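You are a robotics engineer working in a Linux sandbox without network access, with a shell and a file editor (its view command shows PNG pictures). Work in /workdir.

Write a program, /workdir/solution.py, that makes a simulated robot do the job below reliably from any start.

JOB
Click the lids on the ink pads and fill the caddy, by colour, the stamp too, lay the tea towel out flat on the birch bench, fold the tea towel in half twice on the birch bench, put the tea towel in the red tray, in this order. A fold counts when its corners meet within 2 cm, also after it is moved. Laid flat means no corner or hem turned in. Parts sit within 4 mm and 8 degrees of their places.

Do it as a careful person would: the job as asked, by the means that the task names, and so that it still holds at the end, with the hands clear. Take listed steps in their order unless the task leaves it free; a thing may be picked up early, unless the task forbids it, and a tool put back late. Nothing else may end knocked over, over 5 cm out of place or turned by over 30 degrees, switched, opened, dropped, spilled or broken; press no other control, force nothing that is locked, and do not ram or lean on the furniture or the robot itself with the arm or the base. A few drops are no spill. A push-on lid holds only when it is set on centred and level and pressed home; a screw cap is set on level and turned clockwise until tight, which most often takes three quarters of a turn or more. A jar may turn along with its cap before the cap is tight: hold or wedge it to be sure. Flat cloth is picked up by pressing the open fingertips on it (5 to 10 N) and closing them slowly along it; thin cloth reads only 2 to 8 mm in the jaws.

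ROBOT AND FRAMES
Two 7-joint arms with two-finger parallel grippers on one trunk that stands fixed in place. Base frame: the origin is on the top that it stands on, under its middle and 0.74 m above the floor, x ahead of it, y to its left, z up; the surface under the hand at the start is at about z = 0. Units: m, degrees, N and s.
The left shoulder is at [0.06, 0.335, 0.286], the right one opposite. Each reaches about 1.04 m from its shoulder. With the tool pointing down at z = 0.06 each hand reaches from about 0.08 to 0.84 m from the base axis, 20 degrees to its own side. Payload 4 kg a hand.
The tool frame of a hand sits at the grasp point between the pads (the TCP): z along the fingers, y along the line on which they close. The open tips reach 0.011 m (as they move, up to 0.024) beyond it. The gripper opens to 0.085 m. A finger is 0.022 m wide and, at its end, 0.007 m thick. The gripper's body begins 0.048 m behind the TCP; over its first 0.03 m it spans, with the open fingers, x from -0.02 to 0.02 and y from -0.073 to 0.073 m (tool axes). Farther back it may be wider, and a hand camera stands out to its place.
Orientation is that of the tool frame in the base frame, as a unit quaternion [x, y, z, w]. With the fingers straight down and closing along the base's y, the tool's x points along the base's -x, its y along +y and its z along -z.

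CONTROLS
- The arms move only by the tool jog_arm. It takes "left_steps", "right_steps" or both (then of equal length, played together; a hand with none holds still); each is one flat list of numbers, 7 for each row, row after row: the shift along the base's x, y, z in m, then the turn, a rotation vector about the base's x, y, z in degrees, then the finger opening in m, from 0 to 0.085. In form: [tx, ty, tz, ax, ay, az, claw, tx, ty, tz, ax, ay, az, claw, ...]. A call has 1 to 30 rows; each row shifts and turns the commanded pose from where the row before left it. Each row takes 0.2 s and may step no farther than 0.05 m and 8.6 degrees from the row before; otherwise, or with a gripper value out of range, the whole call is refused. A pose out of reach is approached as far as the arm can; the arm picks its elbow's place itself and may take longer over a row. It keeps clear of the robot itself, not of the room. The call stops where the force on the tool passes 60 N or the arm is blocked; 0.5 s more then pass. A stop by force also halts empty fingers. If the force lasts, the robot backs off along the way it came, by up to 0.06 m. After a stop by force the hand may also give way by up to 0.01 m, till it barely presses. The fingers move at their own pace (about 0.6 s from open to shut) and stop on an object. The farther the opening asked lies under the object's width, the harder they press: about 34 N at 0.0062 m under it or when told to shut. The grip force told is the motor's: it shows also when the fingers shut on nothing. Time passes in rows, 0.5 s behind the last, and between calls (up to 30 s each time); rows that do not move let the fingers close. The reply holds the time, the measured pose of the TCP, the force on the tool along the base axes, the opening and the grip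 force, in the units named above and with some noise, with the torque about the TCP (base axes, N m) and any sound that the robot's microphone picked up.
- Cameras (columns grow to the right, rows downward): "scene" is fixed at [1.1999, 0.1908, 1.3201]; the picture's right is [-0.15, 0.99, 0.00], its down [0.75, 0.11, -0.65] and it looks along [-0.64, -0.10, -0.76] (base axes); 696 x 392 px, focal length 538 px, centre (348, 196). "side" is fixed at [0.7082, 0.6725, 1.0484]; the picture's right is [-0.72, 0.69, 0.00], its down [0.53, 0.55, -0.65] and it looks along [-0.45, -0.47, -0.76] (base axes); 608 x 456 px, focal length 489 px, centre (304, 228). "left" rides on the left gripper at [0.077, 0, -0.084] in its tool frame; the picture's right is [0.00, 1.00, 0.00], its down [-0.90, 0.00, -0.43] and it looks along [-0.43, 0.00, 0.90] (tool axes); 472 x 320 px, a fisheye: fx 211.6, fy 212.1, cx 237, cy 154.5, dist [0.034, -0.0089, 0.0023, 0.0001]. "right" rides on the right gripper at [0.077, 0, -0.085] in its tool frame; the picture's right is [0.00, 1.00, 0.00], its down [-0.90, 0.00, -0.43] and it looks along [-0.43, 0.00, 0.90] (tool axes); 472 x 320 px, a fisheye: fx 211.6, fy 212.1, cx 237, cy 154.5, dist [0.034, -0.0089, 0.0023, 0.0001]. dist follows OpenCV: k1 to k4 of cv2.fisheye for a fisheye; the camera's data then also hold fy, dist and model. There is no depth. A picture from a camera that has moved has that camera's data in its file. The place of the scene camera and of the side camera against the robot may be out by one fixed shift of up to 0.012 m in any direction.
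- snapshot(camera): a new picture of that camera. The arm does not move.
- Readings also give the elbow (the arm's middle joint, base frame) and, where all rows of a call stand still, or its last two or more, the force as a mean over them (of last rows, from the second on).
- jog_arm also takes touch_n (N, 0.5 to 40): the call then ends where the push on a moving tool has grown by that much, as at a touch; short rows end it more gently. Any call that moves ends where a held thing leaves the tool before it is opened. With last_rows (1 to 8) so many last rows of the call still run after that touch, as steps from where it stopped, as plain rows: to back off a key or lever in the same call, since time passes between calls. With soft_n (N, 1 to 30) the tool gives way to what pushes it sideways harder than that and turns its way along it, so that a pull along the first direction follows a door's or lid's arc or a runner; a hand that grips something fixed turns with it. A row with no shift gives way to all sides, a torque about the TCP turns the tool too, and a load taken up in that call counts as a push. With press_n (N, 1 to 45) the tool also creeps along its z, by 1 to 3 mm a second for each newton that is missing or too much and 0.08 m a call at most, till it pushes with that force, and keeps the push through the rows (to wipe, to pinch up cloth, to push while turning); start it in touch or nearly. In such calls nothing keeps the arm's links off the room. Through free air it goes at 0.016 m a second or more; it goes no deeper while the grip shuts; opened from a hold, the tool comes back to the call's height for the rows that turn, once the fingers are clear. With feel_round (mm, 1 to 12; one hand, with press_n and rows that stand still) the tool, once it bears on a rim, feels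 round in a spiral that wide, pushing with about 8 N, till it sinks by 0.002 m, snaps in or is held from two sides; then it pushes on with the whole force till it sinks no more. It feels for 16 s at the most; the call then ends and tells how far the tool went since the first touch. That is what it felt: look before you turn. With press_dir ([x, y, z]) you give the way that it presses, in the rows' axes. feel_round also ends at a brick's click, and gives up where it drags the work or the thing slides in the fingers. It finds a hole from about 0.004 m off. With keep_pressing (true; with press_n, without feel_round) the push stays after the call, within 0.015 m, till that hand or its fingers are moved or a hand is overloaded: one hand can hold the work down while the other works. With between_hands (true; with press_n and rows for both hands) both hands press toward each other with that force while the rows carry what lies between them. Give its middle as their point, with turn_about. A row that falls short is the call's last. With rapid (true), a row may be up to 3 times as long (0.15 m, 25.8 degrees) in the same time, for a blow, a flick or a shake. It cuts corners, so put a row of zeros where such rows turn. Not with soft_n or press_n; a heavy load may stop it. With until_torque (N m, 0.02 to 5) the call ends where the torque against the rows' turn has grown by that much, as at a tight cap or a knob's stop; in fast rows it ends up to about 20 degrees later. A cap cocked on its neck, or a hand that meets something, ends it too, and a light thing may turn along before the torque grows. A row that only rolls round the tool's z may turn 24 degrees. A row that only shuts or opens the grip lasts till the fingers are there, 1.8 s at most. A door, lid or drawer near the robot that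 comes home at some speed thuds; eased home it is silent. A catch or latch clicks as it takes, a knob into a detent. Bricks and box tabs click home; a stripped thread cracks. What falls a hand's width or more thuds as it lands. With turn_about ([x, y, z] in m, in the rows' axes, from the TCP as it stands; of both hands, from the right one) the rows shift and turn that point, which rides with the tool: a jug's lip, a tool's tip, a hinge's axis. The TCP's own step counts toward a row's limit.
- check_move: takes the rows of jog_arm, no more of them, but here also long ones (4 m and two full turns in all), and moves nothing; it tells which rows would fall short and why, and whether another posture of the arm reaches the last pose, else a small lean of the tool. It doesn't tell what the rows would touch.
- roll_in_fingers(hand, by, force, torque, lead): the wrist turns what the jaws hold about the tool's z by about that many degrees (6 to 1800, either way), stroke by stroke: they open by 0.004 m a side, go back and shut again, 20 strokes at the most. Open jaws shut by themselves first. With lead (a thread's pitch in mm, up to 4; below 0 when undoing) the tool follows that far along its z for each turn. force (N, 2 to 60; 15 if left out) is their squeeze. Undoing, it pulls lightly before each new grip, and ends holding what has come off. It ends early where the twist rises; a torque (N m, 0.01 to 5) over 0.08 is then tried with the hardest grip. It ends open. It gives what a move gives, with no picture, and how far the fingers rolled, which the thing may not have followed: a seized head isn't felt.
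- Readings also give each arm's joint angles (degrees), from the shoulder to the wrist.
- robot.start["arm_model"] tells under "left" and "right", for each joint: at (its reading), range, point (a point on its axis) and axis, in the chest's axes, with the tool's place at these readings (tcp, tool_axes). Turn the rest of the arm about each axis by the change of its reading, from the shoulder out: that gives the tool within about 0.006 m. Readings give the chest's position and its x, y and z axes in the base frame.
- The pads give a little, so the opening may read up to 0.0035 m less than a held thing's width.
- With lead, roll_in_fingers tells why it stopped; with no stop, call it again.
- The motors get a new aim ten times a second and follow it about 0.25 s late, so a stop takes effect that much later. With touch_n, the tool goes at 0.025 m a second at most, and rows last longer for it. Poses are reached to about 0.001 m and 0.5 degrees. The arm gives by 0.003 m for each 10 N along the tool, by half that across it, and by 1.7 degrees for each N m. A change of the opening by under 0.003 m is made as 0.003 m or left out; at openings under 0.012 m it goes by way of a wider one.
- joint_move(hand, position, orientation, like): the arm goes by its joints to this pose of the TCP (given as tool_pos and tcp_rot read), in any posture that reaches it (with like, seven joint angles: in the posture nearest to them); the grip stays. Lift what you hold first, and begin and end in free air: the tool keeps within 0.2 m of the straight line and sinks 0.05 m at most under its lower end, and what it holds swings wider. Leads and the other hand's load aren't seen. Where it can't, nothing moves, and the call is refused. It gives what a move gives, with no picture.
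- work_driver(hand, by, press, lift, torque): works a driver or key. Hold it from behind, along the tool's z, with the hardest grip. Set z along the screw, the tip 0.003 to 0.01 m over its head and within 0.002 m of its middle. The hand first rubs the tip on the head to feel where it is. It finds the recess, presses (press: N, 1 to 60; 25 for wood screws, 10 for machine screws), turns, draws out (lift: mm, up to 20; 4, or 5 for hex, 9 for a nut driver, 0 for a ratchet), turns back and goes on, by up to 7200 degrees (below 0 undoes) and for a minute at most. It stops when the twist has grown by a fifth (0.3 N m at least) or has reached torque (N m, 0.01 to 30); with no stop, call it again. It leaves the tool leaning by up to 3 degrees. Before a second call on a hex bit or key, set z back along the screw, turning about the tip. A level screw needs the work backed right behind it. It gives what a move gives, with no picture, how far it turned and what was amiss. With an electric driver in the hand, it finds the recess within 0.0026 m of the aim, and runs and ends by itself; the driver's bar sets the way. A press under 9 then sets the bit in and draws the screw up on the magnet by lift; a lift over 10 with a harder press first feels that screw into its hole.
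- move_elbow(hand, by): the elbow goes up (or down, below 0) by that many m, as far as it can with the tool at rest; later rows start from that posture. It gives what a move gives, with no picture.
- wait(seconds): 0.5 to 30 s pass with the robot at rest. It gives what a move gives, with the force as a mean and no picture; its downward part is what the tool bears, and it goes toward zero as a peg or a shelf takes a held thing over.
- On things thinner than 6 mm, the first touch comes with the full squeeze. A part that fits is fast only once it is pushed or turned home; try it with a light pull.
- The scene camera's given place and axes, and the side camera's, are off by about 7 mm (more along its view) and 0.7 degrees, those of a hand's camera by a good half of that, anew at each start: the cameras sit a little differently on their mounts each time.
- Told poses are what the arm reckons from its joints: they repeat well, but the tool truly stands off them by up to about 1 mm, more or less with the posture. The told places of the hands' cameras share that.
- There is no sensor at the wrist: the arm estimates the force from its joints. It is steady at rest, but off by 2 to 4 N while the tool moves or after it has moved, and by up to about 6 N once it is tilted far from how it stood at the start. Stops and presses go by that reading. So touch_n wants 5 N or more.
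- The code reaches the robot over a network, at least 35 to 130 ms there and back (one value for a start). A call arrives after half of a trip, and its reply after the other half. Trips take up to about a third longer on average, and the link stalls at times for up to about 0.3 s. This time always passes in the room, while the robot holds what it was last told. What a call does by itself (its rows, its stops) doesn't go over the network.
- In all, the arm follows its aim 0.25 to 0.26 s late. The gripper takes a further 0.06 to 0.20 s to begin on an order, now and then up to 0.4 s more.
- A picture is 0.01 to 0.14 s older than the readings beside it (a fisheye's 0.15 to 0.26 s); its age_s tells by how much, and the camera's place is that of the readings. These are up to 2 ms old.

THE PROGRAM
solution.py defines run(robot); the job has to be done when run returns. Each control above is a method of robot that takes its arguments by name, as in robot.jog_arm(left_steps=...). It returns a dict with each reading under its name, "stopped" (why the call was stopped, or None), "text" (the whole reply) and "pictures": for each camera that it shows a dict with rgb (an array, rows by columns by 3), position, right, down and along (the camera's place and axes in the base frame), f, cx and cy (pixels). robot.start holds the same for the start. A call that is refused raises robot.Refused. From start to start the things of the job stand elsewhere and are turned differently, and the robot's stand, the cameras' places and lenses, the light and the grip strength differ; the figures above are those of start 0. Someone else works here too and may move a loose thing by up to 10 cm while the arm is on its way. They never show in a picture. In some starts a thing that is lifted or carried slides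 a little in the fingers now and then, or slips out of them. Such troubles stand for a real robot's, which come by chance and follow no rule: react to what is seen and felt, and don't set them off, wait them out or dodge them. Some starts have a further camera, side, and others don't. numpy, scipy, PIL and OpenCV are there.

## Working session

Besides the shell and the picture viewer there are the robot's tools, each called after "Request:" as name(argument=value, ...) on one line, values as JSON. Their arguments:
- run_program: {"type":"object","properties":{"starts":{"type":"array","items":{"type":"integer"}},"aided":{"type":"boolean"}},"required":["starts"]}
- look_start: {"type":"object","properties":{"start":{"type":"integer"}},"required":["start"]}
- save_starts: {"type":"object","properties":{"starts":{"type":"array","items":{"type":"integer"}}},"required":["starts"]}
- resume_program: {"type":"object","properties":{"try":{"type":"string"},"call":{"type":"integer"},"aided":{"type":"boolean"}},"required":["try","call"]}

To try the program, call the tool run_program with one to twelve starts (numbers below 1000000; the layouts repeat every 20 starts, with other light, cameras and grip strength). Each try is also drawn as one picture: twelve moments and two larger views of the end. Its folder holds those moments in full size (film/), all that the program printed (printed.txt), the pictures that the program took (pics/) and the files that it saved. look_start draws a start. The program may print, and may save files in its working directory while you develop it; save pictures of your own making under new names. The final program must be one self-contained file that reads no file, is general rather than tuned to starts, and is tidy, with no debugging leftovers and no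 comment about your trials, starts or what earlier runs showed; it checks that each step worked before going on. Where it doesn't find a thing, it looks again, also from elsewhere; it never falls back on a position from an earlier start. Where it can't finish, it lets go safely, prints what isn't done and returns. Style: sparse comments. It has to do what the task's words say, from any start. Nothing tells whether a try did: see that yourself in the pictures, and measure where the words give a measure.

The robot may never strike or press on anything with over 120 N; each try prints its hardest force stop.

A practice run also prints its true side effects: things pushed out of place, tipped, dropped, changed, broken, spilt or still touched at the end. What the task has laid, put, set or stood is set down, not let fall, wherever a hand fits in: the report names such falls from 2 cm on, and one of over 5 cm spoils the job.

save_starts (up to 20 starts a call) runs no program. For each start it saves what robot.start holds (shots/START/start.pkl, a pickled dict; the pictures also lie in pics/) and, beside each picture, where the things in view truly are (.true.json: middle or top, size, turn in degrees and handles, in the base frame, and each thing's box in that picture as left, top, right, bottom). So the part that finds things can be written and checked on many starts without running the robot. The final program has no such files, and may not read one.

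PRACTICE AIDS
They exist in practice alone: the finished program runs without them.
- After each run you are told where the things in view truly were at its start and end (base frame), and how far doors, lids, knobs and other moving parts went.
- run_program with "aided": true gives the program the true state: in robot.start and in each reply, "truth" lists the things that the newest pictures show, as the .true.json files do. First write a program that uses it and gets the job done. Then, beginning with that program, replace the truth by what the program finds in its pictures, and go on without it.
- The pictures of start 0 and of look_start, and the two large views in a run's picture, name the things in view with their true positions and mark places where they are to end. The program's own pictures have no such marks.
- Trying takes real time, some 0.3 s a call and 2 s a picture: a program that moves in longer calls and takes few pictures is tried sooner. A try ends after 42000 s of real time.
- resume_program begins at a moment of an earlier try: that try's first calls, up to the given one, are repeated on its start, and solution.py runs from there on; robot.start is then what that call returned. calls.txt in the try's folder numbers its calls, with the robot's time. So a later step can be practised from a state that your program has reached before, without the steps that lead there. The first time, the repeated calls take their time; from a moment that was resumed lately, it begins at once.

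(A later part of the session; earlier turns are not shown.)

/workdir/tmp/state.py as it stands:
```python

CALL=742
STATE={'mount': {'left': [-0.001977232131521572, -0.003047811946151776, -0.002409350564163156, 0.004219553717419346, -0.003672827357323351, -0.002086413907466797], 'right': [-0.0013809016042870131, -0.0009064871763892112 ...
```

```bash
cd /workdir && cat src/f_towel.py
```

```text
# ---------------------------------------------------------------- handling the towel

OVERHANG = 0.027            # with more, the lowest layer droops
SLANT = 50                  # of the fingers against the towel's length, in a grip by the faces
BITE = 0.024
LAYER = 0.0009              # the least that the jaws read for each layer
APART = 0.21                # upright hands any nearer meet with their cameras
ROLL = 0.0025               # the half that lands on top slides out by twice this


def abreast(hand, span, yaw, lean, turn, xy, height, pitch, curl=0.0):
    """The pose of one of two hands that mirror each other; curl stands the left one up, away from the wall."""
    curl *= hand == "left"
    rotation = turned(UP * (turn + curl)) * turned([0, pitch - curl / 4, 0]) * down(SIDE[hand] * yaw, lean - curl)
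    return tip_pose(xy + heading(turn + 90) * SIDE[hand] * span / 2, height, rotation)


class TowelJob:
    def __init__(self, arms, bench):
        if bench.edge is None or bench.tray is None:
            raise Trouble("the bench's edge or the red tray is not in sight")
        self.arms, self.bench = arms, bench
        self.holding = set()
        self.tried = []

    def spot(self, back, aside=0.0):
        """So far from the bench's front edge and from the middle of the bare lane."""
        low, high = self.bench.lane()
        spare = max((high - low - TOWEL[1]) / 2 - 0.03, 0.0)
        return np.array([self.bench.edge - 0.01 - back, np.clip(0.0, (low + high) / 2 - spare, (low + high) / 2 + spare) + aside])

    # Looking

    def see(self, *stations, z=0.003):
        views = []
        for poses in stations:
            self.arms.go({h: [pose] for h, pose in poses.items()}, settle=1)
            views += [self.arms.look(h) for h in poses]
        return cloth_on_bench(self.bench, views, z)

    def overview(self, *centres, height=0.38, z=0.003):
        return self.see(*[{h: lens_pose(centre + [0, SIDE[h] * 0.1], height, down(SIDE[h] * 90, 12)) for h in HANDS}
                          for centre in centres or [self.spot(0.235)]], z=z)

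    def close_look(self, aside=0.0):
        self.arms.claw = dict.fromkeys(HANDS, 0.0)
        return self.overview(self.spot(0.34, aside), self.spot(0.1, aside), height=0.23)

    def find_edge(self):
        arms = self.arms
        arms.claw = dict.fromkeys(HANDS, OPEN)
        arms.go({h: [lens_pose(self.spot(0.06, SIDE[h] * 0.12), 0.3, down(SIDE[h] * 20, 20))] for h in HANDS}, settle=1)
        self.bench.sharpen_edge([arms.look(h) for h in HANDS])

    def find_tray(self):
        """Take the tray's place anew; returns the view of it."""
        self.arms.claw["left"] = OPEN
        for height in (0.33, 0.42, 0.5):
            above = lens_pose(self.bench.tray.centre + [0.02, 0], height, down(0, 10))
            self.arms.go({"left": [above], "right": [self.aside("right")]}, settle=1)
            view, before = self.arms.look("left"), self.bench.tray
            if self.bench.see_tray("left", view) and norm(self.bench.tray.centre - before.centre) < 0.02:
                return view
        raise Trouble("the red tray is not in sight")

    def corner_height(self, cloth):
        """Of the far left corner, which ends on top: a low look along the diagonal shifts it outward."""
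        outward = unit(cloth.box.axes.sum(0))
        tip = cloth.tip(outward)
        self.arms.claw["left"] = OPEN
        self.arms.go({"right": [self.aside("right")]})
        low = self.see({"left": lens_pose(tip - 0.22 * outward, 0.14, down(bearing(outward), -25))}, z=0.0)
        shift = (low.tip(outward, tip) - tip) @ outward
        self.arms.shift("left", UP * 0.1)
        return 0.14 * shift / (0.22 + shift)

    def aside(self, hand):
        return tip_pose(self.spot(0.13, SIDE[hand] * 0.38), 0.22, down(SIDE[hand] * 45))

    # Handling

    def carry(self, paths, **options):
        """Move, and notice if the cloth has left a hand."""
        reply = self.arms.go(paths, **options)
        lost = {h for h in self.holding if self.arms.gap(h) < 0.0007}
        self.holding -= lost
        if lost:
            raise Trouble("the tea towel is not in the fingers")
        goals = {h: p + (self.arms.rot(h) if r is None else r).apply(UP * TIP) for h, (*_, (p, r)) in paths.items()}
        if "touch_n" not in options and (reply["stopped"] or any(norm(self.tips(h) - goals[h]) > 0.025 for h in paths)):
            raise Trouble("a hand did not get to its place")

    def sweep(self, stops, span, yaw, lean=0.0, turn=0.0, **options):
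        self.carry({h: [abreast(h, span, yaw, lean, turn, *stop) for stop in stops] for h in HANDS}, **options)

    def pinch(self, grips, top=0.006):
        """grips: hand -> spot, rotation, opening."""
        arms = self.arms
        for hand, (_, _, opening) in grips.items():
            arms.claw[hand] = opening
        for height, speed in ((top + 0.065, 0.22), (top, 0.08)):
            self.carry({h: [tip_pose(spot, height, rotation)] for h, (spot, rotation, _) in grips.items()}, speed=speed)
        arms.rows({h: [np.r_[np.zeros(6), arms.claw[h]]] * 5 + [np.zeros(7)] * 2 for h in grips}, press_n=7)
        arms.claw.update(dict.fromkeys(grips, 0.0))
        if any(arms.now[h + "_grasp_force"] < 15 for h in grips):
            arms.wait(0.5)
        self.holding |= set(grips)
        self.carry({h: [(arms.aim[h][0] + UP * 0.03, None)] for h in grips})

    def pinch_tips(self, cloth, tips, depth):
        grips = {}
        for hand, tip in tips.items():
            spot, inward, opening = cloth.straddle(tip, depth)
            way = -1 if abs(wrist_roll(hand, at(spot, TIP), down(bearing(-inward)))) < 155 else 1
            grips[hand] = spot, down(bearing(way * inward)), opening
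        self.pinch(grips)

    def release(self, hands, opening=0.04, away=(0.0, 0.0)):
        self.arms.grip(hands, opening)
        self.holding -= set(hands)
        self.arms.follow({h: [(self.arms.aim[h][0] + at(away, z), None) for z in (0.02, 0.07)] for h in hands}, speed=0.12)

    def tips(self, hand):
        return self.arms.pos(hand) + self.arms.rot(hand).apply(UP * TIP)

    def span(self):
        return norm(self.tips("left") - self.tips("right"))

    def stretch(self, most):
        """Draw the hands apart till the cloth between them is taut."""
        step = unit(self.tips("left") - self.tips("right")) * (most - self.span()) / 2
        self.carry({h: [(self.arms.aim[h][0] + SIDE[h] * step, None)] for h in HANDS}, touch_n=5, speed=0.025)
        return self.span()

    def put_down(self):
        """Get both hands up and free, with the towel on the bench."""
        arms, hands = self.arms, sorted(self.holding)
        arms.go({h: [(arms.aim[h][0] + UP * max(0.0, 0.14 - self.tips(h)[2]), None)] for h in HANDS}, speed=0.12)
        if hands:
            half = np.clip(self.span() / 2, 0.055, 0.09) * (len(hands) - 1)
            arms.go({h: [tip_pose(self.spot(0.22, SIDE[h] * half), z, down(SIDE[h] * 90, 40)) if h in hands else self.aside(h)
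                         for z in (0.4, 0.05)] for h in HANDS}, speed=0.18)
            self.release(hands)

    # Spreading

    def take_from_tray(self):
        points, tray = cloth_in_tray(self.bench, self.find_tray()).points, self.bench.tray
        points = points[tray.depth(points) > 0.05]
        if len(points) < 300:
            raise Trouble("the tea towel is not in the tray")
        self.pinch({"left": (points.mean(0), down(bearing(tray.axes[1])), 0.05)}, 0.02)
        self.carry({"left": [tip_pose(self.spot(0.17, 0.17), 0.42, down(120))]})
        return "left"

    def take_heap(self):
        with contextlib.suppress(Trouble):
            return self.take_from_tray()
        cloth = self.overview()

        def merit(tip):
            spot, inward, opening = cloth.straddle(tip, 0.022)
            fingers = spot + np.outer([-0.5, 0.5], across(inward)) * opening
            room = [0.01 - Box(corners).depth(fingers).max() for corners, _ in self.bench.obstacles()]
            room += [norm(tip - SHOULDER[h][:2]) - 0.2 for h in HANDS] + [norm(tip - p) for p in self.tried[-2:]]
            room = min(*room, self.bench.edge + 0.01 - tip[0], tip[0] - 0.08, 0.04)
            return 3 * room + 0.1 * norm(tip - cloth.points.mean(0)) - np.sqrt(len(cloth.near(tip, 0.07)) * cloth.cell)

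        tip = max((cloth.tip(heading(angle)) for angle in range(0, 360, 20)), key=merit)
        self.tried.append(tip)
        hand = "left" if tip[1] > 0.04 else "right"
        if norm(tip - SHOULDER[hand][:2]) < 0.29:
            hand = OTHER[hand]
        self.arms.go({OTHER[hand]: [self.aside(OTHER[hand])]})
        self.pinch_tips(cloth, {hand: tip}, 0.022)
        return hand

    def lowest_tip(self, holder, yaw, trail):
        """Let the towel hang and trail its lowest tip on the bench."""
        taker, side = OTHER[holder], SIDE[holder]
        path = [tip_pose(self.spot(back, side * y), z, down(side * yaw)) for back, y, z in trail]
        self.arms.claw[taker] = OPEN
        self.carry({holder: path[:2], taker: [self.aside(taker)] * 2})
        self.carry({holder: path[2:]}, speed=0.2)
        tip = self.spot(0.13, -side * 0.04)
        for height in (0.3, 0.26, 0.26):
            above = np.array([max(tip[0], self.spot(0.17)[0]), tip[1]])
            cloth = self.see({taker: lens_pose(above, height, down(-side * 25, 18))})
            tip = cloth.tip(heading(-side * 25))
            if cloth.shows(tip) and norm(tip - above) < 0.1:
                break
        if norm(tip - self.tips(holder)[:2]) < 0.17:
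            raise Trouble("the tea towel's lowest tip does not show")
        return cloth, {taker: tip}

    def take_lowest(self, holder):
        try:
            found = self.lowest_tip(holder, 150, [(0.2, 0.0, 0.4), (0.055, -0.07, 0.545), (0.27, 0.03, 0.33), (0.415, 0.1, 0.16)])
        except Trouble:
            if not self.holding:
                raise
            found = self.lowest_tip(holder, -15, [(0.3, 0.05, 0.33), (0.1, -0.06, 0.33), (0.28, 0.03, 0.13), (0.39, 0.09, 0.04)])
        self.pinch_tips(*found, 0.019)

    def take_diagonal(self):
        """Hand over hand, till the hands hold opposite corners."""
        for turn in range(9):
            try:
                holder = next(iter(self.holding), None) or self.take_heap()
                taker = OTHER[holder]
                self.take_lowest(holder)
                span = min(self.span(), 0.4)
                lean = 35 * (span < APART + 0.04)
                self.sweep([(self.spot(0.2), 0.22, 0)], span, 90, lean, SIDE[holder] * 35)
                self.sweep([(self.spot(0.15, 0.03), 0.3, 0)], span, 90, lean)
                if self.stretch(0.525) > 0.5 - 0.006 * turn:
                    return
                if self.span() > 0.28:
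                    self.carry({h: [tip_pose(self.spot(back, SIDE[h] * y), z, down(SIDE[h] * 120))]
                                for h, back, y, z in ((taker, 0.17, 0.04, 0.36), (holder, 0.25, 0.16, 0.2))})
                self.release([holder], 0.06, [0, SIDE[holder] * 0.04])
            except Trouble as trouble:
                print(f"Trying again: {trouble}.")
                if len(self.holding) > 1 or turn % 2:
                    self.put_down()
        raise Trouble("two opposite corners of the tea towel were not found")

    def take_short_hem(self):
        """Trail the two hanging corners; the one that sticks out most ends the short hem of the nearer hand."""
        span = self.span() - 0.012
        self.sweep([(self.spot(0.35), 0.27, 0)], span, 90)
        self.sweep([(self.spot(0.16), 0.11, 10), (self.spot(0.065), 0.075, 20)], span, 90, 30, settle=1)
        tip = cloth_on_bench(self.bench, [self.arms.look(h) for h in HANDS]).tip(heading(180))
        kept, free = sorted(HANDS, key=lambda h: norm(self.tips(h)[:2] - tip))
        self.carry({free: [tip_pose(self.spot(0.08, SIDE[free] * 0.2), 0.05, down(SIDE[free] * 90))],
                    kept: [tip_pose(self.tips(kept)[:2] - [0.01, 0], 0.06, down(SIDE[kept] * 90))]})
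        self.release([free], 0.06)
        for depth in (0.016, 0.022):
            self.arms.claw[free] = OPEN
            cloth = self.see({free: lens_pose(tip, 0.27, down(SIDE[free] * 170, 15))})
            tip = cloth.tip(heading(180), tip)
            with contextlib.suppress(Trouble):
                return self.pinch_tips(cloth, {free: tip}, depth)
        raise Trouble("the tea towel's next corner is not in the fingers")

    def lay_out(self):
        """Held by a short hem: let it hang and draw it in over the bench's edge."""
        self.sweep([(self.spot(0.17), 0.22, 0), (self.spot(0.13), 0.44, 0)], 0.22, 135)
        span = self.stretch(TOWEL[1] + 0.005)
        if not -0.11 < span - TOWEL[1] < 0.0:
            raise Trouble("the hands do not hold a short hem")
        self.sweep([(self.spot(back), z, pitch) for back, z, pitch in (
            (-0.045, 0.43, -20), (-0.045, 0.31, -10), (0.255, 0.06, 0), (0.43, 0.016, 15))], span - 0.006, 135)
        self.release(HANDS)
        return self.overview()

    def hang_over_edge(self, span):
        self.sweep([(self.spot(back), z, 0) for back, z in ((0.14, 0.45), (-0.045, 0.45), (-0.045, 0.31))], span, 90, SLANT - 5, speed=0.18)

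    def turn_over(self, cloth):
        """Pinched corners stay creased: lay it out again by the faces of its far corners, and stroke those flat."""
        span, _ = self.take_far_end(cloth, 1)
        self.hang_over_edge(span)
        self.carry({h: [abreast(h, span, 70, 25, 0, self.spot(0.255), 0.07, 0), abreast(h, span, 45, 0, 0, self.spot(0.41), 0.02, 15)]
                    for h in HANDS})
        self.arms.grip(HANDS, 0.02)
        self.holding = set()
        self.carry({h: [abreast(h, span + wider, 45, 0, 0, self.spot(back), z, 15) for back, wider, z in (
            (0.42, 0.02, 0.007), (0.442, 0.07, 0.007), (0.43, 0.07, 0.07))] for h in HANDS}, speed=0.08)
        return self.overview()

    def stroke(self, hand, corner, outward):
        """The path of shut fingertips that skim outward over a corner."""
        yaw = min((bearing(outward) + k for k in (0, 90, 180, 270)), key=lambda y: abs(wrap(y - SIDE[hand] * 120)))
        ground = max(self.bench.ground(corner + outward * along, 0.015) for along in (-0.05, -0.02, 0.008))
        path = []
        for along, z in ((-0.055, 0.05), (-0.05, 0.004), (0.008, 0.0035), (0.008, 0.05)):
            rotation = eased(hand, *tip_pose(corner + outward * along, z, down(yaw)))[1]
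            path.append(tip_pose(corner + outward * along, ground + z + np.abs(rotation.as_matrix()[2, :2]) @ [0.011, 0.007], rotation))
        return path

    def smooth(self, cloth):
        """Brush down the corners that stand up or curl in."""
        if cloth.area < 0.65 * TOWEL.prod() or np.any(2 * cloth.box.half > TOWEL + 0.06) or abs(bearing(cloth.box.axes[0])) > 25:
            raise Trouble("the tea towel does not lie open")
        self.arms.claw = dict.fromkeys(HANDS, 0.0)
        for way in (1, -1):
            paths = {h: self.stroke(h, cloth.corner([way, SIDE[h]])[0], unit([way, SIDE[h]] @ cloth.box.axes)) for h in HANDS}
            together = (paths["left"][1][0] - paths["right"][1][0])[1] > APART
            for hands in [HANDS] if together else [["left"], ["right"]]:
                self.carry({h: [paths[h][0] if h in hands else self.aside(h)] for h in HANDS})
                self.carry({h: paths[h][1:] for h in hands}, speed=0.07)
        return self.close_look()

    def spread(self):
        self.take_diagonal()
        self.take_short_hem()
        cloth = self.smooth(self.lay_out())
        for allowance in (0.0, 0.001, 0.002, 0.003, 0.003):
            sides, missing = cloth.shape()
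            short = np.repeat(TOWEL, 2) - sides
            flat = cloth.area > 0.975 * TOWEL.prod() and missing < 0.005 + allowance and short.max() < 0.009 + allowance
            if flat and self.corner_height(cloth) < 0.005 + allowance:
                return cloth
            if short[2:].min() > 0.016:
                raise Trouble("a long hem of the tea towel is turned in")
            cloth = self.smooth(self.turn_over(cloth))
        raise Trouble("the tea towel does not lie flat")

    # Folding

    def check_fold(self, cloth, size, allowance):
        """Layers that miss each other make the outline too large or notch its corners."""
        sides, missing = cloth.shape()
        excess = sides - np.repeat(size, 2)
        if np.any(excess > np.repeat(allowance, 2)) or excess.min() < -0.02 or missing > 0.011 or cloth.area < 0.92 * size.prod():
            raise Trouble("the corners of the tea towel do not meet")
        return cloth

    def fold_once(self, cloth):
        """Lift it by the middles of the short hems, so that the halves hang together, and lay it on its side."""
        corners = np.array([cloth.corner(q)[0] for q in QUADRANTS])
        near, far = (pair.mean(0) + cloth.box.axes[1] * ROLL for pair in (corners[2:], corners[:2]))
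        self.pinch({"left": (cloth.inside(near, far, 0.014), down(bearing(near - far)), 0.045),
                    "right": (cloth.inside(far, near, 0.014), down(bearing(far - near)), 0.045)})
        span, drop = self.span(), TOWEL[1] / 2
        self.carry({h: [(self.arms.aim[h][0] + UP * drop, None)] for h in HANDS}, speed=0.15)
        self.sweep([(self.spot(0.235, y), z, 0) for y, z in (
            (0.16, drop), (0.11, drop - 0.035), (0.04, drop - 0.055), (-0.04, 0.4 * drop), (-0.1, 0.012))], span, 90, turn=90, speed=0.13)
        self.release(HANDS, 0.025, [0, -0.035])
        return self.check_fold(self.close_look(-0.025), TOWEL / [1, 2], [0.016, 0.006])

    def slide_out(self, cloth):
        """Press on the far end and slide it a little over the bench's edge; tells the y of its corners."""
        arms = self.arms
        left, right = (cloth.corner(q)[0] for q in QUADRANTS[:2])
        middle, width, turn = (left + right) / 2, norm(left - right), bearing(left - right) - 90
        if width < 0.14 or abs(turn) > 35 or middle[0] < self.bench.edge - 0.22:
            raise Trouble("the tea towel's far end does not face the bench's edge")
        low, high = self.bench.lane()
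        span = width - 2 * max(0.018, low + 0.018 - right[1], left[1] - high + 0.03)
        goal = np.array([self.bench.edge + OVERHANG - 0.04, min(middle[1], high - 0.04 - width / 2)])
        arms.claw = dict.fromkeys(HANDS, 0.0)
        self.sweep([(middle - heading(turn) * 0.04, z, 0) for z in (0.06, 0.012)], span, 270, -12, turn)
        steps = {h: (goal + [0, SIDE[h] * span / 2] - self.tips(h)[:2]) / 14 for h in HANDS}
        arms.rows({h: [np.zeros(7)] * 9 + [np.r_[steps[h], np.zeros(5)]] * 14 for h in HANDS}, press_n=6)
        self.carry({h: [(arms.aim[h][0] + UP * 0.06, None)] for h in HANDS})
        return {h: goal[1] + SIDE[h] * width / 2 for h in HANDS}

    def take_far_end(self, cloth, layers):
        """Clamp both far corners by their faces; tells the span and how much cloth lies beyond the fingertips."""
        arms, sides = self.arms, self.slide_out(cloth)

        def pose(hand, x, y, z, gap=OPEN):
            rotation = turned([0, 52, 0]) * down(SIDE[hand] * 90, SLANT)
            lower_tip = rotation.apply([0, -SIDE[hand] * gap / 2, finger_reach(gap)])
            return np.array([self.bench.edge + x, sides[hand] + SIDE[hand] * (y - BITE), z]) - lower_tip, rotation

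        arms.claw = dict.fromkeys(HANDS, OPEN)
        self.carry({h: [pose(h, 0.028, 0.05, 0.05)] for h in HANDS})
        self.carry({h: [pose(h, 0.025, 0.05, -0.036), pose(h, 0.012, 0.04, -0.036)] for h in HANDS}, speed=0.1)
        for out in (0.012, 0.015, 0.019):
            self.carry({h: [pose(h, out, 0, -0.036)] for h in HANDS}, speed=0.08, settle=1)
            if not arms.follow({h: [pose(h, out, 0, 0.007)] for h in HANDS}, touch_n=8, speed=0.025)["stopped"]:
                break
        else:
            self.carry({h: [pose(h, 0.06, 0.05, z) for z in (-0.036, 0.1)] for h in HANDS}, speed=0.1)
            raise Trouble("the fingers do not get past the bench's edge")
        gaps = np.linspace(OPEN, 0, 8)
        ways = {h: np.diff([pose(h, out, 0, 0.007, gap)[0] for gap in [*gaps, 0, 0, 0]], axis=0) for h in HANDS}
        arms.rows({h: [np.r_[step, 0, 0, 0, gap] for step, gap in zip(ways[h], [*gaps, 0, 0])] for h in HANDS})
        arms.claw = dict.fromkeys(HANDS, 0.0)
        self.holding = set(HANDS)
        if not all(layers * LAYER <= arms.gap(h) < 0.014 for h in HANDS):
            self.slip_off()
            raise Trouble("not all layers of the tea towel are in the fingers")
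        span, start = self.span(), (self.tips("left") + self.tips("right"))[:2] / 2
        self.sweep([(start - [0.05, 0], 0.14, 30), (start - [0.1, 0], 0.27, 10)], span, 90, SLANT, speed=0.15)
        if arms.gap("left") < layers * LAYER or arms.gap("right") < 0.8 * layers * LAYER:
            raise Trouble("a layer of the tea towel has slipped out of the fingers")
        return span, OVERHANG - out

    def slip_off(self):
        """Draw the fingers out of a grip by the faces."""
        arms = self.arms
        arms.grip(HANDS, max(map(arms.gap, HANDS)) + 0.012)
        self.holding = set()
        arms.go({h: [(arms.aim[h][0] - arms.rot(h).apply(UP * back) + UP * z, None) for back, z in ((0.037, 0.0), (0.05, 0.04))]
                 for h in HANDS}, speed=0.08)

    def fold_again(self, cloth):
        """Hang it by the far end, draw the lower half in over the edge and bring the held end back onto the other."""
        span, free = self.take_far_end(cloth, 2)
        for allowance in (0.0, 0.002, 0.004):
            self.hang_over_edge(span)
            self.sweep([(self.spot(back), z, 0) for back, z in ((0.335, 0.27), (0.32, 0.2), (0.275, 0.13))],
                       span, 90, SLANT - 5, speed=0.18, settle=1)
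            lower = cloth_on_bench(self.bench, [self.arms.look(h) for h in HANDS], 0.004, self.tips("left")[0] + 0.02)
            (left, notch), (right, _) = map(lower.corner, QUADRANTS[:2])
            if abs(norm(left - right) - TOWEL[1] / 2) < 0.006 + allowance and notch < 0.006 + allowance and left[0] < self.bench.edge - 0.015:
                break
        else:
            raise Trouble("the layers of the tea towel have shifted")
        turn = bearing(left - right) - 90
        goal = (left + right) / 2 - heading(turn) * (free + 0.001) + heading(turn + 90) * 0.005
        self.sweep([(goal - heading(turn) * 0.03, 0.07, 35), (goal, 0.026, 45)], span, 90, SLANT, turn, speed=0.08)
        self.slip_off()
        return self.check_fold(self.overview(goal - [0.09, 0], height=0.26, z=0.006), TOWEL / 2, [0.014, 0.012])

    def put_in_tray(self, cloth):
        tray, length = self.bench.tray, TOWEL[0] / 2
        (span, _), turn = self.take_far_end(cloth, 4), 0.85 * bearing(tray.axes[0])
        self.sweep([(tray.centre + heading(turn) * x, *rest) for x, *rest in (
            (-0.11, length + 0.06, 0, 10), (-0.115, length + 0.005, 0, 10), (-0.05, 0.8 * length, 15, 12),
            (0.035, 0.5 * length, 35, 25), (0.072, 0.06, 40, 35))], span, 90, SLANT - 5, turn, speed=0.15)
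        self.slip_off()
        cloth = cloth_in_tray(self.bench, self.find_tray())
        excess = np.sort(2 * cloth.box.half)[::-1] - TOWEL / 2
        if np.any(np.abs(excess) > [0.013, 0.015]) or cloth.corner(QUADRANTS[0])[1] > 0.012 or self.bench.tray.depth(cloth.line).min() < 0.002:
            raise Trouble("the tea towel does not lie folded in the tray")

    # The job

    def run(self):
        self.find_edge()
        for attempt in range(8):
            try:
                folded = self.fold_again(self.fold_once(self.spread()))
                if self.corner_height(folded) > 0.015 + 0.003 * attempt:
                    raise Trouble("the top corner of the tea towel stands up")
                self.find_tray()
                self.put_in_tray(folded)
                return
            except Trouble as trouble:
                print(f"Starting on the tea towel again: {trouble}.")
                self.put_down()
        raise Trouble("the tea towel would not stay folded")
```

```bash
cd /workdir && cat src/e_cloth.py src/g_run.py
```

```text
# ---------------------------------------------------------------- seeing the towel

TOWEL = np.array([0.433, 0.334])


def across(v):
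    return np.array([-v[1], v[0]])


def cloth_in(plan, wood, bare):
    """Light tints the wood gradually, while the cloth begins with a sharp step to a cooler colour."""
    a, b = np.moveaxis(chroma(plan.rgb) - wood, -1, 0)
    warmth = cv2.medianBlur(np.float32(b + a / 2), 3)
    stars = opened((np.abs(a + 0.04) > 0.26) & bare, 2)
    plain = bare & ~grown(stars, 4)
    high, low = cv2.dilate(np.where(plain, warmth, -1), disc(5)), cv2.erode(np.where(plain, warmth, 1), disc(5))
    step, share = plain & (high - low > 0.11), (warmth - low) / np.maximum(high - low, 0.01)
    cool = opened(step & (share < 0.45) & (low < -0.08) | plain & (warmth < -0.19), 1) | stars
    warm = step & (share > 0.65) & (warmth > -0.13) | ~grown(cool, 30)
    relief = np.uint8(np.where(bare, np.clip(100 + 300 * warmth, 0, 170), 255))
    labels = cv2.watershed(np.dstack([relief] * 3), np.int32(np.select([~bare, cool, warm], [3, 1, 2])))
    return (labels == 1) | (labels < 0) & (share < 0.5) & bare


def cloth_on_bench(bench, views, z=0.003, from_x=0.0):
    """Each spot is taken from the nearest view that shows it."""
    masks, ranges = [], []
    for view in views:
        plan = Plan(view, (bench.edge - 0.26, 0.0), (0.27, 0.4), z, 0.0015)
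        on_top = plan.xy[..., 0] < bench.edge - 0.007
        bare = np.uint8(plan.clear & on_top & (plan.xy[..., 0] > from_x))
        for corners, top in bench.obstacles():
            hull = np.r_[corners, view.pos[:2] + (corners - view.pos[:2]) * (view.pos[2] - z) / (view.pos[2] - top)]
            cv2.fillConvexPoly(bare, cv2.convexHull(np.int32((hull - plan.origin)[:, ::-1] / plan.step)), 0)
        masks.append(cloth_in(plan, bench.wood[view.hand], bare > 0))
        ranges.append(np.linalg.norm(plan.xy - view.pos[:2], axis=-1) + (bare == 0))
    mask = opened(closed(np.choose(np.argmin(ranges, axis=0), masks), 2), 1)
    return Cloth(plan, mask, (np.min(ranges, axis=0) >= 1) & on_top)


def cloth_in_tray(bench, view):
    plan = Plan(view, bench.tray.centre, 0.2, 0.01, 0.0015)
    red = paints(plan.rgb, bench.wood[view.hand])["tray"]
    return Cloth(plan, closed(opened(~red & plan.clear & (bench.tray.depth(plan.xy) > 0.0), 2), 12), ~plan.clear)


class Cloth:
    """The towel's outline."""

    def __init__(self, plan, mask, hidden):
        self.line = plan.largest(mask, 0.002)
        if self.line is None:
            raise Trouble("the tea towel is not in sight")
        cells = np.int32(np.round((self.line - plan.origin) / plan.step))
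        self.mask = cv2.fillPoly(np.zeros(mask.shape, np.uint8), [cells[:, ::-1]], 1) > 0
        self.hem = self.line[~grown(hidden, 2)[tuple(cells.T)]]
        self.points, self.cell = plan.xy[self.mask], plan.step ** 2
        self.area = len(self.points) * self.cell
        self.box = Box(self.line)

    def near(self, xy, radius):
        return self.points[np.linalg.norm(self.points - xy, axis=1) < radius]

    def tip(self, outward, around=None):
        """The point farthest that way."""
        line = self.line
        if around is not None:
            distance = np.linalg.norm(line - around, axis=1)
            line = line[distance < distance.min() + 0.04]
        reach = line @ outward
        tip = line[reach > reach.max() - 0.003].mean(0)
        return tip + outward * (reach.max() - tip @ outward)

    def shows(self, xy):
        """Is this a true end of the cloth, rather than the end of the view?"""
        return bool(np.any(np.linalg.norm(self.hem - xy, axis=1) < 0.004))

    def corner(self, quadrant):
        """Where the hems beside that corner would meet, and how much cloth is missing there."""
        axes = self.box.axes * np.array(quadrant)[:, None]
        outward = unit(axes.sum(0))
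        lines = []
        for k in (0, 1):
            for points in (self.hem, self.line)[:2 - k]:
                own = (points - self.tip(outward)) @ axes.T
                side = own[(own[:, k] > -0.11) & (own[:, k] < -0.02) & (own[:, 1 - k] > np.maximum(own[:, k], -0.04))]
                if len(side) > 18:
                    break
            else:
                raise Trouble("a corner of the tea towel is hidden")
            dx, dy, x, y = cv2.fitLine(np.float32(side * 1000), cv2.DIST_HUBER, 1.5, 0.01, 0.01).ravel()
            lines.append((-dy, dx, (dx * y - dy * x) / 1000))
        lines = np.array(lines)
        meeting = np.linalg.lstsq(lines[:, :2], lines[:, 2], rcond=None)[0] @ axes
        missing = float(meeting @ outward)
        return self.tip(outward) + meeting * (missing > 0), missing

    def shape(self):
        """The lengths of the left, right, far and near sides, and what is missing at the worst corner."""
        corners, missing = zip(*map(self.corner, QUADRANTS))
        return np.array([norm(corners[i] - corners[k]) for i, k in ((0, 3), (1, 2), (0, 1), (3, 2))]), max(missing)

    def inside(self, edge, toward, depth):
        """The point so far in from the outline, on the line from edge to toward."""
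        inward = unit(toward - edge)
        nearest = self.line[np.argmin(np.linalg.norm(self.line - edge, axis=1))]
        return edge + inward * ((nearest - edge) @ inward + depth)

    def straddle(self, tip, depth, inward=None):
        """A pinch across a tip with both fingers on the bench: its spot, the way into the cloth, its opening."""
        near = self.near(tip, 0.06) - tip
        inward = unit(near.mean(0)) if inward is None else inward
        along, aside = near @ inward, near @ across(inward)
        band = aside[along < along.min() + depth + 0.011]
        spot = tip + inward * (along.min() + depth) + across(inward) * (band.min() + band.max()) / 2
        return spot, inward, float(np.clip(np.ptp(band) + 0.012, 0.045, OPEN))


# ---------------------------------------------------------------- the whole job

def run(robot):
    arms, job = Arms(robot), None
    undone = "the caddy is not filled and the tea towel is not spread, folded or in the tray"
    try:
        bench = Bench(arms)
        ink = job = InkJob(arms, bench)
        ink.calibrate()
        ink.find_wells()
        ink.run()
        undone = "the tea towel is not folded in the tray"
        job = TowelJob(arms, bench)
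        job.run()
        undone, job = "the caddy is no longer full", ink
        bench.park(OTHER[ink.hand])
        ink.run()
        bench.park(ink.hand)
        print("The caddy is filled and the tea towel lies folded in the tray.")
    except Exception as trouble:
        print(f"Not done: {undone} ({trouble}).")
        if job is not None:
            with contextlib.suppress(Trouble):
                job.put_down()
```

```bash
cd /workdir && cat src/c_bench.py; cat b.sh ba.sh br.sh; ls exp dev; cat exp/r_all.py; ls runs | tail -20
```

```text
# ---------------------------------------------------------------- the bench

TRAY_RIM = 0.035
QUADRANTS = np.array([[1, 1], [1, -1], [-1, -1], [-1, 1]])  # far left, far right, near right, near left


class Plan:
    """A top view at one height; rows run along x, columns along y."""

    def __init__(self, view, centre, half, z=0.0, step=0.002):
        self.origin, self.step = np.subtract(centre, half), step
        self.xy = self.origin + step * np.dstack(np.indices(np.int32(np.broadcast_to(half, 2) * 2 / step)))
        pixels = view.project(np.dstack([self.xy, np.full(self.xy.shape[:2], z)]))
        self.rgb = sample(view.rgb, pixels)
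        self.clear = sample(view.clear, pixels) > 0.99

    def largest(self, mask, least):
        """The outline of the largest patch, if it has that area."""
        line = max(outlines(mask), key=cv2.contourArea, default=None)
        if line is not None and cv2.contourArea(line) * self.step ** 2 > least:
            return self.origin + self.step * line[:, ::-1]
        return None


class Box:
    """The smallest rectangle round some points; its first axis is the one nearer to x."""

    def __init__(self, points):
        angle = wrap(cv2.minAreaRect(np.float32(points * 1000))[2], 90.0)
        self.axes = np.array([heading(angle), heading(angle + 90)])
        own = points @ self.axes.T
        self.half = np.ptp(own, axis=0) / 2
        self.centre = (own.min(0) + self.half) @ self.axes

    def margins(self, xy):
        return self.half - np.abs((xy - self.centre) @ self.axes.T)

    def depth(self, xy):
        """How far inside; negative outside."""
        return self.margins(xy).min(-1)

    def corners(self, margin=0.0):
        return self.centre + QUADRANTS * (self.half + margin) @ self.axes


class Bench:
    """Where the large things stand, and how the wood looks to each camera."""

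    def __init__(self, arms):
        self.arms = arms
        self.board = self.caddy = self.tray = self.edge = None
        for x, y, z in ((0.33, 0.22, 0.42), (0.3, 0.38, 0.48), (0.38, 0.3, 0.34)):
            arms.go({h: [(np.array([x, SIDE[h] * y, z]), down(SIDE[h] * 10))] for h in HANDS})
            views = {h: arms.look(h) for h in HANDS}
            self.wood = {h: wood_tone(views[h]) for h in HANDS}
            for h in HANDS:
                self.see_board(h, views[h])
                self.see_tray(OTHER[h], views[OTHER[h]])
                self.see_edge(h, views[h])
            if self.board and self.tray and self.edge:
                break

    def see_board(self, hand, view):
        plan = Plan(view, (0.34, 0.0), (0.21, 0.65), BOARD_TOP)
        mask = opened(paints(plan.rgb, self.wood[hand])["board"] & plan.clear, 1)
        mask = opened(ndimage.binary_fill_holes(mask) & closed(mask, 11), 5)
        line = plan.largest(grown(mask, 1), 0.015)
        if line is not None:
            self.board = Box(line)

    def see_tray(self, hand, view):
        plan = Plan(view, (0.36, 0.0), (0.3, 0.7), TRAY_RIM)
        line = plan.largest(opened(paints(plan.rgb, self.wood[hand])["tray"] & plan.clear, 3), 0.05)
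        if line is not None:
            self.tray = Box(line)
        return line is not None

    def wood_in(self, hand, plan):
        return np.all(np.abs(chroma(plan.rgb) - self.wood[hand]) < [0.08, 0.09], axis=-1) & plan.clear

    def see_edge(self, hand, view):
        plan = Plan(view, (0.55, 0.0), (0.2, 0.2))
        share = self.wood_in(hand, plan).sum(1) / np.maximum(plan.clear.sum(1), 20)
        ends = np.flatnonzero((share[:-1] > 0.4) & (share[1:] <= 0.4))
        if len(ends):
            self.edge = plan.xy[ends[-1], 0, 0]

    def sharpen_edge(self, views):
        places = []
        for view in views:
            plan = Plan(view, (self.edge, view.pos[1]), (0.02, 0.25), step=0.0005)
            bare = plan.clear.all(0) & (self.wood_in(view.hand, plan)[:20].mean(0) > 0.3)
            fall = -np.diff(plan.rgb[:, bare] @ [1.0, 0.0, -0.5], axis=0)
            if bare.sum() > 100:
                fall = np.median(ndimage.gaussian_filter1d(fall, 4, axis=0), axis=1)
                places.append(plan.xy[np.argmax(fall), 0, 0])
        self.edge = np.mean(places or [self.edge])

    def obstacles(self):
        """The corners and the height of each."""
        things = [(self.board, 0.004, BOARD_TOP), (self.caddy, 0.044, 0.04), (self.tray, 0.006, TRAY_RIM)]
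        return [(box.corners(margin), top) for box, margin, top in things if box]

    def ground(self, xy, radius):
        """The height of what stands near that spot."""
        return max([top for corners, top in self.obstacles() if Box(corners).depth(xy) > -radius], default=0.0)

    def lane(self):
        """The least and the greatest y of the bare stretch in the middle."""
        sides = [corners[:, 1] for corners, _ in self.obstacles()]
        return (max([y.max() for y in sides if y.mean() < 0], default=-0.3),
                min([y.min() for y in sides if y.mean() > 0], default=0.3))

    def park(self, hand):
        out = max(0.35, SIDE[hand] * self.board.centre[1] + 0.245)
        self.arms.go({hand: [(np.array([0.36, SIDE[hand] * out, 0.28]), down(SIDE[hand] * 90))]})
#!/bin/bash
cd /workdir; cat "$@" > solution.py; python3 -m py_compile solution.py
#!/bin/bash
cd /workdir; ./b.sh src/*.py exp/dbg.py exp/dbg_ink.py exp/dbg_towel.py exp/r_all.py "$@"
#!/bin/bash
# br.sh RUN CALL script
cd /workdir; (echo; echo "CALL=$2"; grep -m1 ^STATE runs/$1/log.txt | sed 's/^STATE /STATE=/') > tmp/state.py; ./bt.sh exp/res.py tmp/state.py $3
dev:
corners.py
crop.py
ed.py
fall.py
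ins.py
ins2.py
ins3.py
ins4.py
k.sh
l.sh
last.sh
lib.py
masks.py
mont.py
moved.py
pl.py
raw.py
rim.py
s.py
s.sh
slid.py
state.py
surv.py
surv2.py
tab.py
tl.sh
up.py
wall.py
wells.py

exp:
b_sight_060.py
c1.py
d_ink_060.py
dbg.py
dbg_ink.py
dbg_towel.py
drop.py
e1.py
e2.py
e3.py
e4.py
e5.py
e6.py
e7.py
e8.py
e9.py
e_cloth_face.py
f_towel_042.py
f_towel_047.py
f_towel_049.py
f_towel_055.py
f_towel_060.py
f_towel_063.py
f_towel_C.py
f_towel_P.py
f_towel_Q.py
f_towel_face.py
f_towel_flip.py
f_towel_straddle.py
final_064.py
lib3.py
lib4.py
r_all.py
r_b.py
r_c1.py
r_c2.py
r_close.py
r_f1.py
r_ff.py
r_fold.py
r_g1.py
r_g2.py
r_ink.py
r_iron.py
r_p2.py
r_sp.py
r_t1.py
res.py
x.py

_wrap(InkJob,'find_wells',lambda s,r:s.bench.caddy and state(s.arms,s.bench))
_wrap(InkJob,'run',lambda s,r:log('INKDONE',_C[0],s.arms.now['clock'],'snaps',s.arms.snaps,'rt %.0f'%(_tm.time()-_T0)))
_wrap(TowelJob,'spread',lambda s,r:log('SPREAD',r is not None,_C[0],s.arms.now['clock']))
_wrap(Cloth,'shape',lambda s,r:r and log('  shape',np.round(r[0]*1000),round(r[1]*1000,1),round(s.area/TOWEL.prod(),3)))
_pd=TowelJob.put_down
def _put_down(s):
    scene(s.arms,'trouble')
    if _tm.time()-_T0>LIMIT: raise Trouble('debug time limit')
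    _pd(s)
TowelJob.put_down=_put_down
LIMIT=5400
063_start53
063_start54
063_start55
063_start56
063_start57
063_start58
063_start59
064_start100
064_start101
064_start102
064_start103
064_start104
064_start105
064_start106
064_start107
064_start108
064_start109
065_start101
066_start101
067_start101
```

```bash
cd /workdir && for d in runs/064_*; do echo "== $d"; cat $d/printed.txt | cut -c1-160 | head -30; tail -1 $d/calls.txt | cut -c1-120; done
```

```text
== runs/064_start100
The caddy is filled and the tea towel lies folded in the tray.
445 855.4 s jog_arm
== runs/064_start101
Starting on the tea towel again: a long hem of the tea towel is turned in.
Starting on the tea towel again: a long hem of the tea towel is turned in.
Trying again: the tea towel is not in the fingers.
Starting on the tea towel again: not all layers of the tea towel are in the fingers.
Starting on the tea towel again: a corner of the tea towel is hidden.
Starting on the tea towel again: a long hem of the tea towel is turned in.
Starting on the tea towel again: a long hem of the tea towel is turned in.
Trying again: the tea towel is not in the fingers.
Starting on the tea towel again: two opposite corners of the tea towel were not found.
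Trying again: the tea towel is not in the fingers.
Starting on the tea towel again: not all layers of the tea towel are in the fingers.
Not done: the tea towel is not folded in the tray (the tea towel would not stay folded).
1364 2966.2 s jog_arm
== runs/064_start102
Trying again: the fingers did not get round the blue lid.
The caddy is filled and the tea towel lies folded in the tray.
548 1136.5 s jog_arm
== runs/064_start103
Starting on the tea towel again: the red tray is not in sight.
Trying again: the tea towel is not in sight.
Trying again: the tea towel is not in sight.
Trying again: the tea towel is not in sight.
Trying again: the tea towel is not in sight.
Trying again: the tea towel is not in sight.
Trying again: the tea towel is not in sight.
Trying again: the tea towel is not in sight.
Trying again: the tea towel is not in sight.
Trying again: the tea towel is not in sight.
Starting on the tea towel again: two opposite corners of the tea towel were not found.
Trying again: the tea towel is not in sight.
Trying again: the tea towel is not in sight.
Trying again: the tea towel is not in sight.
Trying again: the tea towel is not in sight.
Trying again: the tea towel is not in sight.
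Trying again: the tea towel is not in sight.
Trying again: the tea towel is not in sight.
Trying again: the tea towel is not in sight.
Trying again: the tea towel is not in sight.
Starting on the tea towel again: two opposite corners of the tea towel were not found.
Trying again: the tea towel is not in sight.
Trying again: the tea towel is not in sight.
Trying again: the tea towel is not in sight.
Trying again: the tea towel is not in sight.
Trying again: the tea towel is not in sight.
Trying again: the tea towel is not in sight.
Trying again: the tea towel is not in sight.
Trying again: the tea towel is not in sight.
Trying again: the tea towel is not in sight.
978 1779.7 s jog_arm
== runs/064_start104
Trying again: the blue capped did not go into its well.
The caddy is filled and the tea towel lies folded in the tray.
448 856.1 s jog_arm
== runs/064_start105
Trying again: the fingers did not get round the blue lid.
Starting on the tea towel again: a hand did not get to its place.
Starting on the tea towel again: the layers of the tea towel have shifted.
The caddy is filled and the tea towel lies folded in the tray.
864 1869.3 s jog_arm
== runs/064_start106
The caddy is filled and the tea towel lies folded in the tray.
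341 617.4 s jog_arm
== runs/064_start107
Starting on the tea towel again: the corners of the tea towel do not meet.
The caddy is filled and the tea towel lies folded in the tray.
583 1113.0 s jog_arm
== runs/064_start108
The caddy is filled and the tea towel lies folded in the tray.
447 888.5 s jog_arm
== runs/064_start109
Starting on the tea towel again: a long hem of the tea towel is turned in.
The caddy is filled and the tea towel lies folded in the tray.
517 981.1 s jog_arm
```

```bash
cd /workdir && cat dev/up.py dev/raw.py dev/state.py dev/lib.py; ls runs/064_start103 runs/064_start103/pics | head -20; ls runs/064_start103/pics | wc -l; cat exp/res.py exp/dbg_towel.py
```

```text
# up.py RUN_startK lo hi [cols] [raw]: top views from the pictures of an unaided try
import sys; sys.path.insert(0,'dev')
from lib import *
G=ALL(); d='runs/'+sys.argv[1]; lo,hi=int(sys.argv[2]),int(sys.argv[3]); cols=int(sys.argv[4]) if len(sys.argv)>4 else 6; mode=sys.argv[5] if len(sys.argv)>5 else ''
fs=sorted((int(f.split('/')[-1].split('_')[0]),f) for f in glob.glob(d+'/pics/*.png'))
groups=[]
for n,f in fs:
    if not lo<=n<=hi: continue
    v=G['View'](pic(f)); v.n=n; v.h=f.split('_')[-1][0]
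    if groups and mode!='raw' and abs(groups[-1][-1].pos[2]-v.pos[2])<0.004 and n-groups[-1][-1].n<5 and (v.h!=groups[-1][-1].h): groups[-1].append(v)
    else: groups.append([v])
ims=[];lab=[]
for g in groups:
    if mode=='both' and len(g)<2: continue
    if mode=='close' and len(g)<4: continue
    if mode=='raw': ims.append(g[0].rgb)
    else:
        c=(0.33,0.0 if g[0].pos[1]<0.25 else 0.36)
        P=[G['Plan'](v,c,(0.28,0.26),0.003,0.52/(1500/cols)) for v in g]
        k=np.argmin([np.linalg.norm(p.xy-v.pos[:2],axis=-1)+~p.clear+0.5*((np.dstack([p.xy,0*p.xy[...,0]])-v.pos)@v.axes[1]/np.linalg.norm(np.dstack([p.xy,0*p.xy[...,0]])-v.pos,axis=-1)>0.17)*(np.abs((p.xy-v.pos[:2])@v.axes[0,:2])<0.07) for p,v in zip(P,g)],0)
        ims.append(np.choose(k[...,None],[p.rgb for p in P]))
    lab.append('%d%s'%(g[-1].n,g[0].h if len(g)==1 else ''))
show(ims,cols,lab,scale=min(1,1500/cols/ims[0].shape[1])); print(len(ims))
import sys; sys.path.insert(0,'dev')
from lib import *
d='runs/'+sys.argv[1]; fs=[glob.glob(f'{d}/pics/{int(n):03d}_*.png')[0] for n in sys.argv[3:]]
show([pic(f)['rgb'] for f in fs],int(sys.argv[2]),sys.argv[3:])
# state.py RUN_startK [pic numbers]: rebuild STATE from the pictures of an unaided try
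import sys,os; sys.path.insert(0,'dev')
from lib import *
G=ALL(); d='runs/'+sys.argv[1]; Rot=G['Rot']
fs=[f for n,f in sorted((int(f.split('/')[-1].split('_')[0]),f) for f in glob.glob(d+'/pics/*.png')) if n]
snaps=[l.split()[:2] for l in open(d+'/calls.txt') if 'snapshot' in l]
print({int(f.split('/')[-1].split('_')[0]):s for f,s in zip(fs,snaps) if f.split('/')[-1].split('_')[0] in sys.argv[2:]})
class A:
    claw={}; mount={h:np.zeros(6) for h in G['HANDS']}
    def go(s,*a,**k): pass
    def look(s,h):
        f=fs.pop(0); assert h in f,f
        v=G['View'](pic(f),s.mount[h]); R=Rot.align_vectors(v.told[1:],[[0,1,0],[-.9,0,-.43],[-.43,0,.9]])[0]; o=G['OTHER'][h]
        v.hide_robot(h,{h+'_tool_pos':v.told[0]-R.apply(G['LENS']),h+'_tcp_rot':R.as_quat(),h+'_finger_gap':0.085,o+'_tool_pos':[0,0,3],o+'_tcp_rot':[0,1,0,0],o+'_finger_gap':0.085,o+'_elbow':[0,0,4]}); return v
if not os.path.exists(d+'/log.txt'):
    a=A(); b=G['Bench'](a); i=G['InkJob'](a,b); i.calibrate(); i.find_wells()
    open(d+'/log.txt','w').write('STATE '+repr(dict(mount={h:m.tolist() for h,m in a.mount.items()},wood={h:m.tolist() for h,m in b.wood.items()},edge=0.5635,**{k:getattr(b,k).corners().tolist() for k in('board','caddy','tray')}))+'\n'); print(a.mount,b.edge)
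import sys,json,glob,pickle,cv2,numpy as np
sys.path.insert(0,'/workdir/dev')
from mont import mont
np.set_printoptions(precision=4,suppress=True,linewidth=200)
def src(*fs):
    g={}
    exec(compile(''.join(open('/workdir/'+f).read() for f in fs),'src','exec'),g); return g
def pic(path):
    d=json.load(open(path[:-4]+'.json')); d['rgb']=cv2.imread(path)[...,::-1]; return d
def true(path): return json.load(open(path[:-4]+'.true.json'))['things']
def show(ims,cols,labels=None,scale=1,out='/workdir/tmp/a.png'):
    ims=[i.astype(np.uint8)*255 if i.dtype==bool else np.clip(i,0,255).astype(np.uint8) for i in ims]
    ims=[i[...,::-1] if i.ndim==3 else i for i in ims]
    if scale!=1: ims=[cv2.resize(i,None,fx=scale,fy=scale,interpolation=cv2.INTER_CUBIC if scale>1 else cv2.INTER_AREA) for i in ims]
    cv2.imwrite(out,mont(ims,cols,labels))
def load(G,f,mount=None):
    d=pickle.load(open(f,'rb')); h=d['hand']; v=G['View'](d['pictures'][h],d['mount'] if mount is None else mount); v.hide_robot(h,d); v.d=d; v.hand=h; v.name=f.split('/')[-1][:-4]+h[0]; return v
def views(G,run): return [load(G,f) for f in sorted(glob.glob(f'/workdir/runs/{run}/v*.pkl'))]
def edge(im,m,c):
    im=np.ascontiguousarray(np.clip(im,0,255).astype(np.uint8)); cv2.drawContours(im,cv2.findContours(m.astype(np.uint8),cv2.RETR_LIST,1)[0],-1,c); return im
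def bench_of(G,run):
    import re
    S=eval(re.search(r'^STATE (.*)',open(f'/workdir/runs/{run}/log.txt').read(),re.M)[1]); b=G['Bench'].__new__(G['Bench'])
    b.wood={h:np.array(m) for h,m in S['wood'].items()}; b.edge=S['edge']
    for k in('board','caddy','tray'): setattr(b,k,G['Box'](np.array(S[k])))
    return b
ALL=lambda:src(*sorted(f[9:] for f in glob.glob('/workdir/src/[a-f]_*.py')))
runs/064_start103:
calls.txt
film
film.png
log.txt
pics
printed.txt
solution.py

runs/064_start103/pics:
000_left.json
000_left.png
000_right.json
000_right.png
000_scene.json
000_scene.png
000_side.json
000_side.png
004_left.json
004_left.png
576

def restore(robot,S):
    a=Arms(robot); b=Bench.__new__(Bench); b.arms=a
    a.mount={h:np.array(m) for h,m in S['mount'].items()}; b.wood={h:np.array(m) for h,m in S['wood'].items()}; b.edge=S['edge'] if S['edge']>0.5601 else 0.565
    for k in('board','caddy','tray'): setattr(b,k,Box(np.array(S[k])))
    t=TowelJob(a,b); t.holding={h for h in HANDS if a.claw[h]==0 and a.gap(h)>0.0007}
    log('STATE',repr(S)); _C[0]=CALL
    return a,b,t

def towel(a,tag):
    t=truth(a,'tea towel')
    log(tag,'c',_C[0],'t',a.now['clock'],*([(np.array(t[0]['own_corners'])*1000).round().astype(int).tolist(),t[0].get('lies_open'),t[0].get('top_z')] if t else []))
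_cloth_in=cloth_in; _PL=[]
def cloth_in(plan,*x):
    _PL.append(plan); return _cloth_in(plan,*x)
def _drawn(s,bench,views):
    P=_PL[-len(views):]; del _PL[:]
    k=np.argmin([np.linalg.norm(p.xy-v.pos[:2],axis=-1)+~p.clear for p,v in zip(P,views)],0)
    im=np.ascontiguousarray(np.choose(k[...,None],[p.rgb for p in P]).astype(np.uint8)[...,::-1])
    if getattr(s,'mask',None) is not None: cv2.drawContours(im,cv2.findContours(np.uint8(s.mask),0,1)[0],-1,(255,0,255))
    for t in truth(bench.arms,'tea towel'):
        for i,c in enumerate(t['own_corners']):
            u=tuple(int(q) for q in ((np.array(c[:2])-P[0].origin)/P[0].step)[::-1]); cv2.circle(im,u,3,(0,0,0)); cv2.putText(im,str(i),(u[0]+5,u[1]),0,0.5,(0,0,0))
    cv2.imwrite('f%04d_plan.jpg'%_C[0],im); towel(bench.arms,' see')
_cob=cloth_on_bench; _cit=cloth_in_tray
def cloth_on_bench(b,v,*x):
    s=None
    try: s=_cob(b,v,*x); return s
    finally: _drawn(s,b,v)
def cloth_in_tray(b,v):
    s=_cit(b,v); _PL.append(Plan(v,b.tray.centre,0.2,0.01,0.0015)); _drawn(s,b,[v]); return s
_wrap(TowelJob,'corner_height',lambda s,r,c:log('  RISE',r))
def scene(a,tag):
    v=a.call('snapshot',camera='scene')['pictures']['scene']; cv2.imwrite('f%04d_%s.jpg'%(_C[0],tag),v['rgb'][-360:,80:613,::-1]); towel(a,' '+tag)
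_wrap(TowelJob,'pinch',lambda s,r,g,*x:log(' pinch c',_C[0],[(h[0],np.round(p*1000).tolist(),round(yaw_and_tilt(q)[0]),round(o*1000),s.arms.gap(h)) for h,(p,q,o) in g.items()]))
_wrap(TowelJob,'stretch',lambda s,r,m:(log(' stretch',r,[s.arms.gap(h) for h in HANDS],s.arms.force('left')),))
def wrist(a,tag,hands=HANDS):
    cv2.imwrite('f%04d_%s.jpg'%(_C[0]+1,tag),np.uint8(np.hstack([a.look(h).rgb[:,106:366,::-1] for h in hands])))
def report(c):
    try: log('SHAPE area %.3f'%(c.area/TOWEL.prod()),np.round(c.box.half*2000),[(np.round(p*1000).tolist(),round(m*1000)) for p,m in map(c.corner,QUADRANTS)])
    except Trouble as e: log('SHAPE',e)
    return c
_rel=TowelJob.release
def _release(s,hands,*x):
    if len(hands)==2: log('   tips',[np.round(s.tips(h)*1000).tolist() for h in HANDS])
    _rel(s,hands,*x)
TowelJob.release=_release
def begin(robot):
    a=Arms(robot); b=Bench(a); i=InkJob(a,b); i.calibrate(); i.find_wells(); state(a,b); return a,b,TowelJob(a,b)
def state(a,b):
    log('STATE',repr(dict(mount={h:m.tolist() for h,m in a.mount.items()},wood={h:m.tolist() for h,m in b.wood.items()},edge=float(b.edge),**{k:getattr(b,k).corners().tolist() for k in('board','caddy','tray')})))
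_cf=TowelJob.check_fold
def _check_fold(s,c,size,al):
    report(c)
    try: log('  SIDES',np.round((c.shape()[0]-np.repeat(size,2))*1000,1),round(c.shape()[1]*1000,1),round(c.area/size.prod(),3))
    except Trouble: pass
    return _cf(s,c,size,al)
TowelJob.check_fold=_check_fold
_wrap(TowelJob,'find_edge',lambda s,r:log('EDGE',s.bench.edge,'tray',s.bench.tray.centre,s.bench.tray.half))

_so=TowelJob.slide_out
def _slide_out(s,c):
    r=_so(s,c); s.arms.call('snapshot',camera='scene'); towel(s.arms,'slid'); return r
TowelJob.slide_out=_slide_out
_sl=TowelJob.slip_off
def _slip_off(s):
    if s.tips('left')[0]>s.bench.edge: wrist(s.arms,'badgrip')
    _sl(s)
TowelJob.slip_off=_slip_off
_wrap(TowelJob,'take_far_end',lambda s,r,*x:log([(s.arms.gap(h),s.arms.now[h+'_grasp_force']) for h in HANDS]))
```

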